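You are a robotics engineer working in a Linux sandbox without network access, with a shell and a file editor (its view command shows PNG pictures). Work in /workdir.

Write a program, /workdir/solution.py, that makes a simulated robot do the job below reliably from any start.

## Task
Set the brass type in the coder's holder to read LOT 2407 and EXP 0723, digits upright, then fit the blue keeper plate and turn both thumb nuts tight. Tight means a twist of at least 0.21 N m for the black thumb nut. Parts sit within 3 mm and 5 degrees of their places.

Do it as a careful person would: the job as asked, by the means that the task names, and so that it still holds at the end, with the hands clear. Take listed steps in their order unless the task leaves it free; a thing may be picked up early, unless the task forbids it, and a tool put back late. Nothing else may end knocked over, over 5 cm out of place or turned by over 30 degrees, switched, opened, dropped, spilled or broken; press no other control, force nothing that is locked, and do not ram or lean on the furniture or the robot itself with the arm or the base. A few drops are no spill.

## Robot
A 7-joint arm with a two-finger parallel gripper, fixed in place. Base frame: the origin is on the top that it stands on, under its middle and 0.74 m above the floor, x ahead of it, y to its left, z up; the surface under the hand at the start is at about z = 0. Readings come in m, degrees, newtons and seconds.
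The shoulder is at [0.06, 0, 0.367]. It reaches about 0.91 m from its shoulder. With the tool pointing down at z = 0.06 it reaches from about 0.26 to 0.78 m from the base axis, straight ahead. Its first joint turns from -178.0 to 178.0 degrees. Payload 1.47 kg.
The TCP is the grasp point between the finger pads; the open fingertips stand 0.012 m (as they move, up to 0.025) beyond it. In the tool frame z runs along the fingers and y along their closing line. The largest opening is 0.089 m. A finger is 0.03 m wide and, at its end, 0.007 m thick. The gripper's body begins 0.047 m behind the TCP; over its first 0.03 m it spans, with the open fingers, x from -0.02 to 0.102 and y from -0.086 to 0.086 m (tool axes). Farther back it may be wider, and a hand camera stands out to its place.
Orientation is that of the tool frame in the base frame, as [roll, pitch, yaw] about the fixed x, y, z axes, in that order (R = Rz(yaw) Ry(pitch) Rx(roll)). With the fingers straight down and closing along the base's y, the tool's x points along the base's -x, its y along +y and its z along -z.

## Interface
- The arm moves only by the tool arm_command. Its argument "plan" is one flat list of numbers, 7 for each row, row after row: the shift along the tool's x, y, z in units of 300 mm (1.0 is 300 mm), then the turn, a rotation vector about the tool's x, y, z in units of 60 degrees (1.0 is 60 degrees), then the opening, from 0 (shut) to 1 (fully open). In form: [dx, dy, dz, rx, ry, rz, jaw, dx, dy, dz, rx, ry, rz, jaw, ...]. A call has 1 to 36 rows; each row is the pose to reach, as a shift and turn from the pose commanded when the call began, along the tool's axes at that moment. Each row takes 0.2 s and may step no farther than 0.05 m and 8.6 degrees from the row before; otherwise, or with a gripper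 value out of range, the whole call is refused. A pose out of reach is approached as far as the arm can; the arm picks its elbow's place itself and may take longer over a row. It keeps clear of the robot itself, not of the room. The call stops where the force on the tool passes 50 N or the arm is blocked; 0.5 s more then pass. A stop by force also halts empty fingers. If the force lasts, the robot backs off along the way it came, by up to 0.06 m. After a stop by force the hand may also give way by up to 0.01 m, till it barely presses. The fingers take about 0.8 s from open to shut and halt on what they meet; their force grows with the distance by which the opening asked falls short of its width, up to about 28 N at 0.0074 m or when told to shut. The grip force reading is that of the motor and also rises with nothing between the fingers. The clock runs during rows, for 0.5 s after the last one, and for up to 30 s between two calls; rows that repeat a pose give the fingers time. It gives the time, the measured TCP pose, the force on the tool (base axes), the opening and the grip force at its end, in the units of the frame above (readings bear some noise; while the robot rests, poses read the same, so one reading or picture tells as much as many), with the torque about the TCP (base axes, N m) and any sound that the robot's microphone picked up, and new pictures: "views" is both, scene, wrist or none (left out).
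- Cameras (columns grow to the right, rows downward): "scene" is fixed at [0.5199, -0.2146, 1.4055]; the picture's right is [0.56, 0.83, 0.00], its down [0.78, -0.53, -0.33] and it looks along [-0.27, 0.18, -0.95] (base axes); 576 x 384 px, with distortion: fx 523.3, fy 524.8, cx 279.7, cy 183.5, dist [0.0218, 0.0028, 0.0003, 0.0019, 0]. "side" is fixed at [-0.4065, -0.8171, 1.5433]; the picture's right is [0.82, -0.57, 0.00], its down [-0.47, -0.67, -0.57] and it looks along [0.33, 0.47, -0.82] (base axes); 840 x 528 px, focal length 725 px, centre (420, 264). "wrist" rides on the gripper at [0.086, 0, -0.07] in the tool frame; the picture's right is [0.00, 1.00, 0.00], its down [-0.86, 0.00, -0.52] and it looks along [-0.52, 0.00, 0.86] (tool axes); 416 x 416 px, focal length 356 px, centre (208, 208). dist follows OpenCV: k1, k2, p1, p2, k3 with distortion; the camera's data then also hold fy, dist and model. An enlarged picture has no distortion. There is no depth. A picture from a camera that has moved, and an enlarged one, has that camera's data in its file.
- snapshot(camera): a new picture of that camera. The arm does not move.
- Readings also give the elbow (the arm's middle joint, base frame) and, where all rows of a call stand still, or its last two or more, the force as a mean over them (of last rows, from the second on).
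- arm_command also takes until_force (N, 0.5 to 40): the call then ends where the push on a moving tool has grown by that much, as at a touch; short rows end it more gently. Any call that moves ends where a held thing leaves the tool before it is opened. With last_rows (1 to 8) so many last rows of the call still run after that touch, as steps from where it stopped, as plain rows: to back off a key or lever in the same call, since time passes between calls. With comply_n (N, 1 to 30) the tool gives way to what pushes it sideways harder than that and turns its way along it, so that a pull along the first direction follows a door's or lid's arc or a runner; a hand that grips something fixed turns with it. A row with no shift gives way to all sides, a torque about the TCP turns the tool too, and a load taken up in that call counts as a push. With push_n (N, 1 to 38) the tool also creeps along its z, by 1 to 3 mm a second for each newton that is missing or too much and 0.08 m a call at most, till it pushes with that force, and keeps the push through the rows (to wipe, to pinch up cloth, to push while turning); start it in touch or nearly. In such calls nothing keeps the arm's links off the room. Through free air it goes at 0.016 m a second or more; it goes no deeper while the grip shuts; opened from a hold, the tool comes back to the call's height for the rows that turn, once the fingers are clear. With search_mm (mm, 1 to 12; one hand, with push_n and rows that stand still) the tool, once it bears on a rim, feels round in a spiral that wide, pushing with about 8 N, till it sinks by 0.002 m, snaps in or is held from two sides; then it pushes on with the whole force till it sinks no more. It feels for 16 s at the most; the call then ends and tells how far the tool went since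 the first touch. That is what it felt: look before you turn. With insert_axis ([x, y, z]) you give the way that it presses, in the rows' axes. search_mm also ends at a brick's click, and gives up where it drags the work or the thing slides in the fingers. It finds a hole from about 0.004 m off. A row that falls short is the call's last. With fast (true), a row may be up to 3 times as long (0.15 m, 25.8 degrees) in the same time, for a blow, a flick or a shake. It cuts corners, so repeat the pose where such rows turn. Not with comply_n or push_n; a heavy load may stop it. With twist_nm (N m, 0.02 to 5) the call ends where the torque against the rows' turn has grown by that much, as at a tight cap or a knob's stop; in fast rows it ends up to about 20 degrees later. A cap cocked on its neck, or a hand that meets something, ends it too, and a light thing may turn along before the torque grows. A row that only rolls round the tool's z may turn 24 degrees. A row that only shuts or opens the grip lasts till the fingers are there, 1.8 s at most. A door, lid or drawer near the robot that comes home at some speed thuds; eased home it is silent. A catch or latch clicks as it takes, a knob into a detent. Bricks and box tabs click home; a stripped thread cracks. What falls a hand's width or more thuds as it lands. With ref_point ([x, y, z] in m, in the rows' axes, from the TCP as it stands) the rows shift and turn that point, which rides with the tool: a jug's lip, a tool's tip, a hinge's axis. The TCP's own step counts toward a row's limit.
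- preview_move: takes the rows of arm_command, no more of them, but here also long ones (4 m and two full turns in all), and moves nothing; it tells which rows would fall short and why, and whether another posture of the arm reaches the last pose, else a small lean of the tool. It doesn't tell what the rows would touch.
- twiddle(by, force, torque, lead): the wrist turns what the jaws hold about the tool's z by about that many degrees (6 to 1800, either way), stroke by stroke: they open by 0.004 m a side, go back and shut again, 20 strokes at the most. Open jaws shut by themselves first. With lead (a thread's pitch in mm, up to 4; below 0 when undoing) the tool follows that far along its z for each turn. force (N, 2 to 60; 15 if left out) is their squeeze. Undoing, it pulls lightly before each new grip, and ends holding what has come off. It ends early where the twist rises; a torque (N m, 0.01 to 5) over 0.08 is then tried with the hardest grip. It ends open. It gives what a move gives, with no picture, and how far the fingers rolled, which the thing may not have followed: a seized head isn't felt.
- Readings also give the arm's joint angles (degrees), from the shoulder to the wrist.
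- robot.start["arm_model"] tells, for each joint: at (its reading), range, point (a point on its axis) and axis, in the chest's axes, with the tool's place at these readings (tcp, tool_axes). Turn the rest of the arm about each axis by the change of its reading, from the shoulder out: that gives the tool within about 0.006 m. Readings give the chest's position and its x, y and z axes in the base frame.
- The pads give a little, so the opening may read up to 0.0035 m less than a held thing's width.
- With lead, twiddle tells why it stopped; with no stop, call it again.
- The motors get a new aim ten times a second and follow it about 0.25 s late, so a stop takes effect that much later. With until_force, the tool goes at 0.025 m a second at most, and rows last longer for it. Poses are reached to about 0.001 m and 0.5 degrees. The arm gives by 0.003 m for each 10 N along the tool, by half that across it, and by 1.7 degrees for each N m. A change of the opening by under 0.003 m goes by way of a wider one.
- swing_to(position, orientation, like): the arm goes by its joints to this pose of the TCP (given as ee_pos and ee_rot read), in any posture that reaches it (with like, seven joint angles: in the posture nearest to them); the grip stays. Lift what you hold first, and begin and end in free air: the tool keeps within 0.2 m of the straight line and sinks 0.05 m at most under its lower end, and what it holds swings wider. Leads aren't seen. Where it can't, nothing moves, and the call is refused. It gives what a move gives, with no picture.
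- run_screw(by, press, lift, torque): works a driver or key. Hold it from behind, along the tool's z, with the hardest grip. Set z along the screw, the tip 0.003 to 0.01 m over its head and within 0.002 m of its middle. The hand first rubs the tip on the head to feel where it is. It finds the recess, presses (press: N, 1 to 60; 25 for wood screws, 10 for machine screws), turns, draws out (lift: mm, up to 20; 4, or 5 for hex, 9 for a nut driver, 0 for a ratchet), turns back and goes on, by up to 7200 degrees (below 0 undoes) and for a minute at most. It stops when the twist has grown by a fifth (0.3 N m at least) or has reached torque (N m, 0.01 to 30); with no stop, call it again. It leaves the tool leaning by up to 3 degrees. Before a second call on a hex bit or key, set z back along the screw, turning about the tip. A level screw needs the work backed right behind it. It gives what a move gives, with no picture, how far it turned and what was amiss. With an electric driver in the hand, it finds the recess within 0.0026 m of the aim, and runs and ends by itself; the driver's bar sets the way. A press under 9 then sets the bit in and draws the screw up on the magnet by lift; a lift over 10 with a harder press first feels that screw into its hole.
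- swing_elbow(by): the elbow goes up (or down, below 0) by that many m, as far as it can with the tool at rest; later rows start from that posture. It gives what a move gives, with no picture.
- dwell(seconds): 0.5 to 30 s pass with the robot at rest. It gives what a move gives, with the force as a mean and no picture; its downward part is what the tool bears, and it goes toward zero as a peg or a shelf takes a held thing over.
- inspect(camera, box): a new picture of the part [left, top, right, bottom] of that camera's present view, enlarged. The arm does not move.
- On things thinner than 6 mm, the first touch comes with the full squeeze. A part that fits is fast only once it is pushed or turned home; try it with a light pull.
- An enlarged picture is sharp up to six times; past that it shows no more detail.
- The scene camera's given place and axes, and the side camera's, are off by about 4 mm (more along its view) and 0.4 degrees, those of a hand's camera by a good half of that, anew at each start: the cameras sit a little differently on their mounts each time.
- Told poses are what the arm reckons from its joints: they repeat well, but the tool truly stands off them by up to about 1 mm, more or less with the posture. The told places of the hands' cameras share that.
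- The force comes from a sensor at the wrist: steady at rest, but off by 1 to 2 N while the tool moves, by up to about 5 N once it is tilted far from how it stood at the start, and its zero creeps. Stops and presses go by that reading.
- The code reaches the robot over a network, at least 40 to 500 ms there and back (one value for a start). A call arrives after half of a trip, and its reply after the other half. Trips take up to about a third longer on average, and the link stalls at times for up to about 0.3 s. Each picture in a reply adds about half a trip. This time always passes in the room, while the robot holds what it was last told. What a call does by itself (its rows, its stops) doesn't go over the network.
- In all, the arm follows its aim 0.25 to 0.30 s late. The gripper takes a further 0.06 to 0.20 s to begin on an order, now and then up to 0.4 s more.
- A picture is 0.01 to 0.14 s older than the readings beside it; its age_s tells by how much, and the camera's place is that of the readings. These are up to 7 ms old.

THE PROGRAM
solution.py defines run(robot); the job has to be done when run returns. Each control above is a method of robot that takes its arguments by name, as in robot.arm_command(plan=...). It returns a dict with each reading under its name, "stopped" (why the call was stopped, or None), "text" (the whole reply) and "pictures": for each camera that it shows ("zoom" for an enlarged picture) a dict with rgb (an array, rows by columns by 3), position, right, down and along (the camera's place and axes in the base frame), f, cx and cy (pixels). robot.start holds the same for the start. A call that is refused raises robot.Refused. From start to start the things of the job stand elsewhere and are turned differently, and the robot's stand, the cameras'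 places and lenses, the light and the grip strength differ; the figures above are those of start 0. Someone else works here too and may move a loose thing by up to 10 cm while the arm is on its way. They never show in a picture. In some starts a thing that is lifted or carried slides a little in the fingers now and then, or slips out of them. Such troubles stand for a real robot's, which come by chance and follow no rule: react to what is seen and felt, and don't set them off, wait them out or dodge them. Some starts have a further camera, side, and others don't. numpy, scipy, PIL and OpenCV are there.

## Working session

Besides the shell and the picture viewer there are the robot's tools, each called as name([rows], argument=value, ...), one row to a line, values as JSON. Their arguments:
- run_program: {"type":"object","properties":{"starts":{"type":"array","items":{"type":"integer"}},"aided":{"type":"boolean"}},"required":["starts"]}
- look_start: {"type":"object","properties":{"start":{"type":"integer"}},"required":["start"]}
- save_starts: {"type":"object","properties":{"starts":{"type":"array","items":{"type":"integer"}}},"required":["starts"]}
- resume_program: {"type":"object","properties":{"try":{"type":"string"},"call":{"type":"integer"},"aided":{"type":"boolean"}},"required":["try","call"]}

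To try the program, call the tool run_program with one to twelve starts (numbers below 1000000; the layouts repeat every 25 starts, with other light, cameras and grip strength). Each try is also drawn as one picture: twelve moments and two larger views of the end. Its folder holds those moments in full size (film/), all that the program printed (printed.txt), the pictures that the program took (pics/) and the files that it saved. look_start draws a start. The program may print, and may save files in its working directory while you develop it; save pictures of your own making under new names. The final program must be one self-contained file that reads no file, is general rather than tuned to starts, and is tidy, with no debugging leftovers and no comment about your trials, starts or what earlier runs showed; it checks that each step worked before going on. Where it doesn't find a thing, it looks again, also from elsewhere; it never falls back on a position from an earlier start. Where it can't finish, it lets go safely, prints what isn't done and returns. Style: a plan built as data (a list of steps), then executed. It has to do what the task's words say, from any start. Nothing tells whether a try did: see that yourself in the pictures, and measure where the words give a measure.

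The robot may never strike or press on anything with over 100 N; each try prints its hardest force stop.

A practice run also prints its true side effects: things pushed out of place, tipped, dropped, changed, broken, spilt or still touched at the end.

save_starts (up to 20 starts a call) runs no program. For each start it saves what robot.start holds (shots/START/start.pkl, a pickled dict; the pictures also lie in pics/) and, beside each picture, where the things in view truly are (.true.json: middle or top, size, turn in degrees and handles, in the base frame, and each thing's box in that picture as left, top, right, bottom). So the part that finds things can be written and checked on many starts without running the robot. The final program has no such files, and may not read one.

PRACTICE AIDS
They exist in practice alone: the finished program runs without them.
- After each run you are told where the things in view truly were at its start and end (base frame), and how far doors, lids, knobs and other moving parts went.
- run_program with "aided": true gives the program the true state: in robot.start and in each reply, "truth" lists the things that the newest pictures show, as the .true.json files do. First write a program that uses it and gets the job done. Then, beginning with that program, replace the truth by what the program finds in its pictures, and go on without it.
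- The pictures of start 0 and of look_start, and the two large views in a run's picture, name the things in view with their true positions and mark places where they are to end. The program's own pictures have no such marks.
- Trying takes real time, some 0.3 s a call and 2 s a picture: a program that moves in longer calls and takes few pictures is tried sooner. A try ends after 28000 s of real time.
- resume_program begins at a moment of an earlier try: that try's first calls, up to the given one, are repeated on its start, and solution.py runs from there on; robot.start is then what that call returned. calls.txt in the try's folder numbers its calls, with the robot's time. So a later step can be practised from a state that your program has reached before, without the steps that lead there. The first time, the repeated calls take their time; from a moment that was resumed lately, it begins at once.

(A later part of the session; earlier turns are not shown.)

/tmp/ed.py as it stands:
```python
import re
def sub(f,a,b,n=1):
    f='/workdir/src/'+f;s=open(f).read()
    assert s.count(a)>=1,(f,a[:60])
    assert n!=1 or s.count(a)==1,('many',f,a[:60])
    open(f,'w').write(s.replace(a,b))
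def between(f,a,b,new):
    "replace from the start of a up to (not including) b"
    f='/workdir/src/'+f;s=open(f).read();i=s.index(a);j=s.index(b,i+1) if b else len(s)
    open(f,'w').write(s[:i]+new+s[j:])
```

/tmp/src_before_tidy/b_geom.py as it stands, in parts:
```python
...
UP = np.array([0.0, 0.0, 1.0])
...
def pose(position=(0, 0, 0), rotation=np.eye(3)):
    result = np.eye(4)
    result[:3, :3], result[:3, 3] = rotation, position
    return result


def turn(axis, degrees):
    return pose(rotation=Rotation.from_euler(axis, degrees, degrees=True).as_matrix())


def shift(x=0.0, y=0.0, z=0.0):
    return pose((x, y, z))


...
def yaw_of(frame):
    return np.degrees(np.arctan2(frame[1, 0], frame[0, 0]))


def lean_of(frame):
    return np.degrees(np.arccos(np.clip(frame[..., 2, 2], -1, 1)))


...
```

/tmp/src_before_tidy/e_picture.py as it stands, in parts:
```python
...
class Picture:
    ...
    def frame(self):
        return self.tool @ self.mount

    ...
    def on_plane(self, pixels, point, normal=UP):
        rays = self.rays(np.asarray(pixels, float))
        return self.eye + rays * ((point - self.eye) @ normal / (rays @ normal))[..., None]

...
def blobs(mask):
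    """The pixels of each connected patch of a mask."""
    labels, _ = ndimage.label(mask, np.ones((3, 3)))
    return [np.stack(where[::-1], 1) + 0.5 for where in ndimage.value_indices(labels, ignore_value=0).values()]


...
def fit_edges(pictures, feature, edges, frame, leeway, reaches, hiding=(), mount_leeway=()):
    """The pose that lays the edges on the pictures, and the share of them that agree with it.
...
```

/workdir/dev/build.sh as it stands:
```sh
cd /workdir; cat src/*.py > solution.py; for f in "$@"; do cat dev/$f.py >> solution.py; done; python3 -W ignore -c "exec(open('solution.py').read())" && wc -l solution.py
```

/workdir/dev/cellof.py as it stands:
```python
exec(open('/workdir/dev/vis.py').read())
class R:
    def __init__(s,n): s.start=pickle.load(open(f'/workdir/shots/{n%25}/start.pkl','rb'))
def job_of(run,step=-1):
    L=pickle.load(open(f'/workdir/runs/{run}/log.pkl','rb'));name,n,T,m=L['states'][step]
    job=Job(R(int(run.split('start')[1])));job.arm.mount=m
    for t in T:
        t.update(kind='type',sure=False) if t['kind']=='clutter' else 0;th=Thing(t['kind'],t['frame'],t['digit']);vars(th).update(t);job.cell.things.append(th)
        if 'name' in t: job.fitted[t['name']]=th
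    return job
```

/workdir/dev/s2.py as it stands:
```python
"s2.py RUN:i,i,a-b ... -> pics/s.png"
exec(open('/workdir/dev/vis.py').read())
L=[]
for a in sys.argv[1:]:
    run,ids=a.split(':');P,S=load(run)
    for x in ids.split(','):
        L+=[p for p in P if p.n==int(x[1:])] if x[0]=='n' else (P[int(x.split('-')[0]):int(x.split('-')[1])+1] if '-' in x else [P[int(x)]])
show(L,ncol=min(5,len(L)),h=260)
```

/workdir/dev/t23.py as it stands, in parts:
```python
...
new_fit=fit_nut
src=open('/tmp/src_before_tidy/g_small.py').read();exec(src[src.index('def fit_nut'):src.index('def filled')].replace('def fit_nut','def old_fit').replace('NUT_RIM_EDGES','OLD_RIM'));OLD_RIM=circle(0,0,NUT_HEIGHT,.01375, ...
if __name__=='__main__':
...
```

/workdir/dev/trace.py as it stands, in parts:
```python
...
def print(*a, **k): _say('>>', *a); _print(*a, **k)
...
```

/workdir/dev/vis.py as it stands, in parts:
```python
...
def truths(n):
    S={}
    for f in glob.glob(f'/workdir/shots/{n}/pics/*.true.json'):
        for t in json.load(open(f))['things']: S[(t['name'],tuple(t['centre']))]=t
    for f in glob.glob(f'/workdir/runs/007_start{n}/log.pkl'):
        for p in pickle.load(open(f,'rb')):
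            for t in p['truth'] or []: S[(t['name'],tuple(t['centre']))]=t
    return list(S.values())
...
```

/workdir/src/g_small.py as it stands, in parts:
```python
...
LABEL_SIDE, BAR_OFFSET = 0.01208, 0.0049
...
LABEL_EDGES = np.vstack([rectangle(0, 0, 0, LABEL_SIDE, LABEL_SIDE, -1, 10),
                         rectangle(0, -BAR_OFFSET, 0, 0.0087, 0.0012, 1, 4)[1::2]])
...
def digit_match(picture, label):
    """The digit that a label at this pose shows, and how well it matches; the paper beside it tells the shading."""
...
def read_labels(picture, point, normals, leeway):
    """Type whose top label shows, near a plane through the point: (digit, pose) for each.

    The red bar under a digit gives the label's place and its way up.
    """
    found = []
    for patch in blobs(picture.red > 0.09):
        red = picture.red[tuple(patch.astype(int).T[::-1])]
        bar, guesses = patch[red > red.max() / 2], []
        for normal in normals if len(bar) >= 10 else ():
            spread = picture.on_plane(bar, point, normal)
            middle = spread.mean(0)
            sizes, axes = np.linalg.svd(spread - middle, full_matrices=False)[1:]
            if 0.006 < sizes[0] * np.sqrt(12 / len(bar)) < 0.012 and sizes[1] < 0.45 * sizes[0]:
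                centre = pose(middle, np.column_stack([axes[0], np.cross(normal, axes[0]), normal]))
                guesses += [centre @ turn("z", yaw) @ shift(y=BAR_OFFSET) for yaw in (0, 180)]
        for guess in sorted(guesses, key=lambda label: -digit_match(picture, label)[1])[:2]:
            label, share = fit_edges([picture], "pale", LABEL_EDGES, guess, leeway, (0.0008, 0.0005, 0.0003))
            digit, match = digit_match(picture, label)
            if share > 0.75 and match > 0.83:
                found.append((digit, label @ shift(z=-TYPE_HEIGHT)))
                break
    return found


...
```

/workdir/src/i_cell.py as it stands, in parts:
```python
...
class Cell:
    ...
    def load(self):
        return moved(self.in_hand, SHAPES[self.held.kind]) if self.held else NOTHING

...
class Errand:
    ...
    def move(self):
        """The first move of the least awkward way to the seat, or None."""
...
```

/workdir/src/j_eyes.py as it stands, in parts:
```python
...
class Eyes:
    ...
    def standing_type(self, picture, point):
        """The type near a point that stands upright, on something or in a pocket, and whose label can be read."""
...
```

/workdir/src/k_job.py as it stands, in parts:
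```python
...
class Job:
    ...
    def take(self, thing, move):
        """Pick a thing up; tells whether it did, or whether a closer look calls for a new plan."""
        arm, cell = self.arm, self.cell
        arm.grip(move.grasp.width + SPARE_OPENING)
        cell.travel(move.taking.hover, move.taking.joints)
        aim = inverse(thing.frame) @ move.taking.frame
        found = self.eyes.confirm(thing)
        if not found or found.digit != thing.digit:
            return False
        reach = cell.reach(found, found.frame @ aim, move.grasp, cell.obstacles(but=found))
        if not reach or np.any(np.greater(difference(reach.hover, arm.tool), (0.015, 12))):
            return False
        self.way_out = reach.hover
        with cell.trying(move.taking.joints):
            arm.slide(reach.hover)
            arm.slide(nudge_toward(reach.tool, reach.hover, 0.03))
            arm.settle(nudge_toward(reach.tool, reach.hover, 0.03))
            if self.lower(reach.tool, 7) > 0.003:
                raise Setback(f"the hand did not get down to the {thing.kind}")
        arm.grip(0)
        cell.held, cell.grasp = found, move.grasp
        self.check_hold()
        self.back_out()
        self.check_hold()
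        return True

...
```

```bash
cd /workdir; cat dev/vis.py; cat dev/x1.py; grep -n "make room to take the 2" -A14 runs/033_start111/trace.txt | head -60; python3 -W ignore dev/s2.py 033_start111:n63,n99,n108,n117,n126
```

```text
import glob,pickle,json,sys,time
sys.path.insert(0,'/workdir');from tile import tile
exec(''.join(open(f).read() for f in sorted(glob.glob('/workdir/src/*.py'))))
np.set_printoptions(precision=4,suppress=True,linewidth=200)
M0=pose((0.0853,0,-0.07))@turn('xyz',(-31.13,0,90))
def loadlog(run,w=0.089):
    L=pickle.load(open(f'/workdir/runs/{run}/log.pkl','rb'));out=[]
    for p in L:
        if p['tag']=='arm':continue
        P=Picture(p,p['T'],M0,np.concatenate([moved(p['T'],hand_boxes(w)[:9]),STAND]));P.tag=p['tag'];P.truth=p['truth'];out.append(P)
    return out
def truths(n):
    S={}
    for f in glob.glob(f'/workdir/shots/{n}/pics/*.true.json'):
        for t in json.load(open(f))['things']: S[(t['name'],tuple(t['centre']))]=t
    for f in glob.glob(f'/workdir/runs/007_start{n}/log.pkl'):
        for p in pickle.load(open(f,'rb')):
            for t in p['truth'] or []: S[(t['name'],tuple(t['centre']))]=t
    return list(S.values())
def ortho(P,frame,xs,ys):
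    X=np.stack(np.broadcast_arrays(xs[None],ys[:,None],0.),-1);u=P.project(apply(frame,X))
    return np.dstack([sample(P.rgb[...,c].copy(),u) for c in range(3)]),u
def load(run):
    L=pickle.load(open(f'/workdir/runs/{run}/log.pkl','rb'));out=[]
    for p in L['pics']:
        P=Picture(p,p['tool'],p['mount'],p['screens']);P.n=p['n'];P.width=p['width'];out.append(P)
    return out,L['states']
def show(Ps,out='/workdir/pics/s.png',ncol=4,h=None,marks=None):
    ims=[]
    for k,P in enumerate(Ps):
        im=P.rgb.astype(np.uint8).copy()
        for u in (P.project(marks[k]) if marks and marks[k] is not None else ()): cv2.circle(im,tuple(np.round(u-.5).astype(int)),1,(0,255,0),-1)
        cv2.putText(im,f'#{P.n}',(4,16),0,.55,(255,0,0),2);ims.append(im)
    tile(ims,out,ncol,h)
exec(open('/workdir/dev/cellof.py').read())
P,S=load('033_start111')
ims=[]
for p in [p for p in P if p.n in (63,99)]:
    g=flat(.1714,.0863,.0376,-146) if p.n==99 else flat(.171,.0868,.0371,-146)
    g,sh=fit_edges([p],'pale',LABEL_EDGES,g,(0.003,0.003,0.03,6,6,10),(0.0008,0.0005,0.0003))
    im=blurred(p.pale,.8);f,px,ac,seen=trace(p,im,LABEL_EDGES,g,.0003,())
    miss=((p.project(apply(g,LABEL_EDGES[:,:3]))-px)*ac).sum(1)
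    print(sh);print(np.where(f,miss,np.nan)[:40].reshape(2,10,2).transpose(0,2,1).reshape(4,10).round(1),np.where(f,miss,np.nan)[40:].round(1))
    c=p.project(g[:3,3]).astype(int);sl=np.s_[c[1]-60:c[1]+60,c[0]-60:c[0]+60]
    a=cv2.resize(p.rgb[sl].astype(np.uint8),None,fx=4,fy=4,interpolation=cv2.INTER_NEAREST)
    b=cv2.resize(np.clip(p.pale[sl]*1.7+190,0,255).astype(np.uint8),None,fx=4,fy=4,interpolation=cv2.INTER_NEAREST);b=np.dstack([b]*3)
    for u,ok in zip(p.project(apply(g,LABEL_EDGES[:,:3])),f&(abs(miss)<1.05)):cv2.circle(a,tuple(((u-c+60)*4).astype(int)),2,(0,255,0) if ok else (255,0,255),-1)
    ims+=[a,b]
tile(ims,'pics/s.png',4,320)
13:138s #88 == make room to take the 2 in place 1 of LOT
14-153s #94 confirm type 2 2 [ 0.3 -0.4  0. ] r[0.  0.  0.2]
15-153s #94 took type 2 False (150, 'aside', 'awk', np.int64(0)) w 0.0273 q5 -148
16:153s #94 >> Setback (make room to take the 2 in place 1 of LOT): the type is not quite where it was
17-165s #97 swing off by 11 [ 56.  -0. -21. 151. -65. -10.   2.] [ 67.   0. -33. 150. -69. -10.   5.]
18-167s #99 confirm type 2 GONE
19-167s #99 took type 2 False (160, 'aside', 'awk', np.int64(0)) w 0.0273 q5 3
20:167s #99 >> Setback (make room to take the 2 in place 1 of LOT): the type is not quite where it was
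21-175s #105 review [169.7  85.4  18. ] [('t', '5', 0), ('t', '8', 0), ('t', '6', 0), ('t', '2', 0)]
22-189s #108 confirm type 2 GONE
23-189s #108 took type 2 False (160, 'aside', 'awk', np.int64(0)) w 0.0267 q5 2
24:189s #108 >> Setback (make room to take the 2 in place 1 of LOT): the type is not quite where it was
25-196s #114 review [169.6  85.2  18. ] [('t', '5', 0), ('t', '8', 0), ('t', '6', 0), ('t', '2', 0)]
26-210s #117 confirm type 2 GONE
27-210s #117 took type 2 False (160, 'aside', 'awk', np.int64(0)) w 0.0267 q5 2
28:210s #117 >> Setback (make room to take the 2 in place 1 of LOT): the type is not quite where it was
29-217s #123 review [169.6  84.9  18. ] [('t', '5', 0), ('t', '8', 0), ('t', '6', 0), ('t', '2', 0)]
30-231s #126 confirm type 2 GONE
31-231s #126 took type 2 False (160, 'aside', 'awk', np.int64(0)) w 0.0267 q5 2
32:231s #126 >> Setback (make room to take the 2 in place 1 of LOT): the type is not quite where it was
33-238s #132 review [169.4  85.5  18. ] [('t', '5', 0), ('t', '8', 0), ('t', '6', 0), ('t', '2', 0)]
34-252s #135 confirm type 2 GONE
35-252s #135 took type 2 False (160, 'aside', 'awk', np.int64(0)) w 0.0264 q5 2
36:252s #135 >> Setback (make room to take the 2 in place 1 of LOT): the type is not quite where it was
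37-259s #141 review [169.2  85.2  18. ] [('t', '5', 0), ('t', '8', 0), ('t', '6', 0), ('t', '2', 0)]
38-273s #144 confirm type 2 GONE
39-273s #144 took type 2 False (160, 'aside', 'awk', np.int64(0)) w 0.0273 q5 2
40:273s #144 >> Setback (make room to take the 2 in place 1 of LOT): the type is not quite where it was
41-280s #150 review [169.6  85.1  18. ] [('t', '5', 0), ('t', '8', 0), ('t', '6', 0), ('t', '2', 0)]
42-295s #153 confirm type 2 GONE
43-295s #153 took type 2 False (160, 'aside', 'awk', np.int64(0)) w 0.0273 q5 3
44:295s #153 >> Setback (make room to take the 2 in place 1 of LOT): the type is not quite where it was
45-302s #159 review [169.7  85.5  18. ] [('t', '5', 0), ('t', '8', 0), ('t', '6', 0), ('t', '2', 0)]
46-316s #162 confirm type 2 GONE
47-316s #162 took type 2 False (160, 'aside', 'awk', np.int64(0)) w 0.0273 q5 3
48:316s #162 >> Setback (make room to take the 2 in place 1 of LOT): the type is not quite where it was
49-323s #168 review [169.2  85.1  18. ] [('t', '5', 0), ('t', '8', 0), ('t', '6', 0), ('t', '2', 0)]
50-338s #171 confirm type 2 GONE
51-338s #171 took type 2 False (160, 'aside', 'awk', np.int64(0)) w 0.0273 q5 3
52:338s #171 >> Setback (make room to take the 2 in place 1 of LOT): the type is not quite where it was
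53-344s #177 review [169.6  85.3  18. ] [('t', '5', 0), ('t', '8', 0), ('t', '6', 0), ('t', '2', 0)]
54-358s #180 confirm type 2 GONE
55-358s #180 took type 2 False (160, 'aside', 'awk', np.int64(0)) w 0.0273 q5 2
56:358s #180 >> Setback (make room to take the 2 in place 1 of LOT): the type is not quite where it was
57-365s #186 review [169.2  85.2  18. ] [('t', '5', 0), ('t', '8', 0), ('t', '6', 0), ('t', '2', 0)]
58-379s #189 confirm type 2 GONE
59-379s #189 took type 2 False (160, 'aside', 'awk', np.int64(0)) w 0.0273 q5 2
60:379s #189 >> Setback (make room to take the 2 in place 1 of LOT): the type is not quite where it was
61:379s #189 >> Not done: make room to take the 2 in place 1 of LOT; make room to take the 4 in place 2 of LOT; make room to take the 0 in place 3 of LOT; make room to take the 7 in place 4 of LOT; make room to take the 0 in place 1 of EXP; make room to take the 7 in place 2 of EXP; make room to take the 2 in place 3 of EXP; make room to take the 3 in place 4 of EXP; set the 2 in place 1 of LOT; set the 4 in place 2 of LOT; set the 0 in place 3 of LOT; set the 7 in place 4 of LOT; set the 0 in place 1 of EXP; set the 7 in place 2 of EXP; set the 2 in place 3 of EXP; set the 3 in place 4 of EXP; read the text over; fit the keeper plate; tighten the left thumb nut; tighten the right thumb nut; take the hand clear
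62-379s #189 >> end; real 443 cpu 119 pics 89
```

View /workdir/pics/s.png

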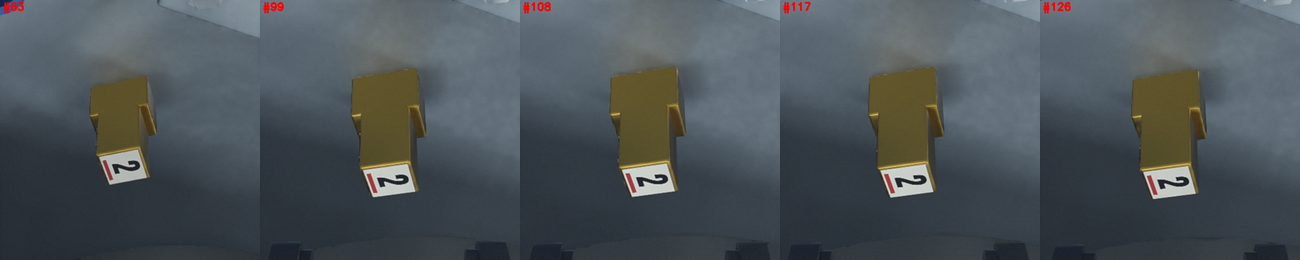

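```bash
cd /workdir; cat > dev/x1.py <<'EOF'
exec(open('/workdir/dev/cellof.py').read())
def cand(picture, point, normals, leeway):
    out=[]
    for patch in blobs(picture.red > 0.09):
        red = picture.red[tuple(patch.astype(int).T[::-1])]
        bar, guesses = patch[red > red.max() / 2], []
        for normal in normals if len(bar) >= 10 else ():
            spread = picture.on_plane(bar, point, normal)
            middle = spread.mean(0)
            sizes, axes = np.linalg.svd(spread - middle, full_matrices=False)[1:]
            if 0.006 < sizes[0] * np.sqrt(12 / len(bar)) < 0.012 and sizes[1] < 0.45 * sizes[0]:
                centre = pose(middle, np.column_stack([axes[0], np.cross(normal, axes[0]), normal]))
                guesses += [centre @ turn("z", yaw) @ shift(y=BAR_OFFSET) for yaw in (0, 180)]
        for k,guess in enumerate(sorted(guesses, key=lambda label: -digit_match(picture, label)[1])[:2]):
            label, share = fit_edges([picture], "pale", LABEL_EDGES, guess, leeway, (0.0008, 0.0005, 0.0003))
            digit, match = digit_match(picture, label)
            out.append((digit,label,share,match,k))
            if share > 0.75 and match > 0.83: break
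    return out
for run in sys.argv[1:]:
    P,S=load(run);n=0
    for p in P:
        if p.focal<500 or p.n>S[min(9,len(S)-1)][1]+200: continue
        pt=p.on_plane(p.size/2,.018*UP)+.018*UP
        for d,l,sh,m,k in cand(p,pt,[UP],(0.003,0.003,0.03,6,6,10)):
            if sh>.75 and m>.83: n+=1
            elif sh>.4 and m>.85: print(run,p.n,d,k,round(sh,2),round(m,2),(l[:3,3]*1e3).round(1),round(yaw_of(l),1),round(lean_of(l),1))
    print(run,'accepted',n)
EOF
(python3 -W ignore dev/x1.py 033_start111 033_start100 033_start101 033_start102 033_start103 033_start104 > /tmp/a.txt &  python3 -W ignore dev/x1.py 033_start105 033_start106 033_start107 033_start108 033_start109 033_start110 > /tmp/b.txt; wait); cat /tmp/a.txt /tmp/b.txt
```

```text
033_start111 40 2 0 0.64 0.94 [170.9  84.3  36.2] -146.8 3.3
033_start111 63 2 0 0.62 0.97 [171.2  86.9  37.4] -145.6 0.9
033_start111 99 2 0 0.67 0.97 [171.4  86.3  37.6] -145.9 0.3
033_start111 108 2 0 0.69 0.97 [171.7  86.6  37.7] -145.5 0.0
033_start111 117 2 0 0.71 0.97 [170.7  86.2  37. ] -145.7 0.4
033_start111 126 2 0 0.62 0.98 [170.9  86.1  37.6] -145.5 0.2
033_start111 135 2 0 0.62 0.98 [171.3  86.3  37.4] -145.5 0.3
033_start111 144 2 0 0.69 0.97 [171.7  86.4  37.7] -145.2 0.3
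033_start111 153 2 0 0.71 0.97 [171.2  86.3  37.4] -145.5 0.5
033_start111 162 2 0 0.65 0.97 [171.1  86.3  37.2] -145.8 0.9
033_start111 171 2 0 0.67 0.97 [171.6  86.4  37.4] -145.7 0.3
033_start111 180 2 0 0.71 0.97 [171.1  86.3  37.2] -145.8 0.2
033_start111 189 2 0 0.6 0.97 [171.3  86.4  37.3] -145.8 0.6
033_start111 accepted 33
033_start100 accepted 39
033_start101 accepted 56
033_start102 232 2 0 0.58 0.94 [ 687.3 -363.5   35.1] 102.0 7.7
033_start102 accepted 38
033_start103 accepted 32
033_start104 accepted 39
033_start105 accepted 60
033_start106 accepted 58
033_start107 accepted 40
033_start108 103 3 0 0.53 0.97 [306.2   0.9  35.9] 100.5 0.3
033_start108 124 3 0 0.5 0.97 [306.3   0.2  36. ] 100.5 0.4
033_start108 174 3 0 0.52 0.95 [306.2   1.6  35.9] 100.1 0.4
033_start108 accepted 35
033_start109 105 4 0 0.6 0.96 [849.9 256.7  35.6] 35.7 0.6
033_start109 accepted 40
033_start110 accepted 58
```

```bash
cd /workdir; cat > /tmp/e.py <<'EOF'
exec(open('/workdir/dev/ed.py').read())
sub('g_small.py','''            if share > 0.75 and match > 0.83:
''','''            if share > 0.75 and match > 0.83 or share > 0.45 and match > 0.94:
''')
sub('g_small.py','''    The red bar under a digit gives the label's place and its way up.
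''','''    The red bar under a digit gives the label's place and its way up. In a slanting view the label's far edges
    have no brass beside them and may not show; the digit then has to match all the better.
''')
sub('k_job.py','''        if not found or found.digit != thing.digit:
            return False
''','''        if not found or found.digit != thing.digit:
            cell.bad_postures.append(move.taking.joints)
            return False
''')
EOF
python3 /tmp/e.py; cat > dev/x1.py <<'EOF'
exec(open('/workdir/dev/cellof.py').read())
for run,ns,pt in (('033_start111',(40,63,99,108,117,126,135,189),(.170,.085,.018)),('033_start108',(103,124,174),(.306,0.001,.018))):
    P,S=load(run);job=job_of(run,1)
    print([ (t['name'],t['centre'],t.get('turn')) for t in truths(int(run[-3:])%25) if np.linalg.norm(np.array(t['centre'][:2])-pt[:2])<.02])
    for p in P:
        if p.n in ns:
            print(p.n,[(t.digit,(t.frame[:3,3]*1e3).round(1),round(yaw_of(t.frame),1)) for t in job.eyes.standing_type(p,np.array(pt))])
EOF
python3 -W ignore dev/x1.py; grep -n "type 3\|Setback" runs/033_start108/trace.txt | head -20
```

```text
[('brass number two', [0.169, 0.086, 0.018], None)]
40 []
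63 [('2', array([170. ,  86.5,  -0. ]), np.float64(-145.6))]
99 [('2', array([169.5,  85.5,  -0. ]), np.float64(-145.9))]
108 [('2', array([169.8,  85.8,  -0. ]), np.float64(-145.5))]
117 [('2', array([169.5,  85.7,  -0. ]), np.float64(-145.7))]
126 [('2', array([169. ,  85.3,  -0. ]), np.float64(-145.5))]
135 [('2', array([169.7,  85.6,  -0. ]), np.float64(-145.5))]
189 [('2', array([169.8,  85.7,  -0. ]), np.float64(-145.8))]
[('brass number three', [0.306, 0.001, 0.018], None)]
103 [('3', array([306.2,   0.8,  -0. ]), np.float64(100.5))]
124 [('3', array([306.3,   0.2,  -0. ]), np.float64(100.5))]
174 [('3', array([306.2,   1.5,  -0. ]), np.float64(100.2))]
38:178s #142 >> Setback (set the 0 in place 3 of LOT): the held thing slipped out of the fingers
85:439s #298 confirm type 3 3 [-0.2  0.6  0. ] r[0.  0.  0.4]
86:446s #303 took type 3 True (180, '', 'awk', np.int64(0)) w 0.014 q5 -1
88:450s #306   measure type 3 [-0.8  0.4 -2.8] r[-0.  -0.1  0. ] pic 91
91:477s #318   measure type 3 [-0.1 -0.1 -0.5] r[-0.  -0.7 -1.7] pic 92
100:482s #328   measure type 3 [ 0.  -0.3 -0.4] r[-0.  -1.5 -1.7] pic 100
```

```bash
cd /workdir; sh dev/build.sh trace; tail -3 solution.py
```

```text
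2096 solution.py
    print('end; real', round(_time.time() - t0), 'cpu', round(_time.process_time()), 'pics', len(_J['pics']))
    open('trace.txt', 'w').write('\n'.join(_LOG) + '\n')
    _pk.dump(dict(pics=_J['pics'], states=[(a, n, [vars(t) for t in T], m) for a, n, T, m in _J.get('states', [])]), open('log.pkl', 'wb'))
```

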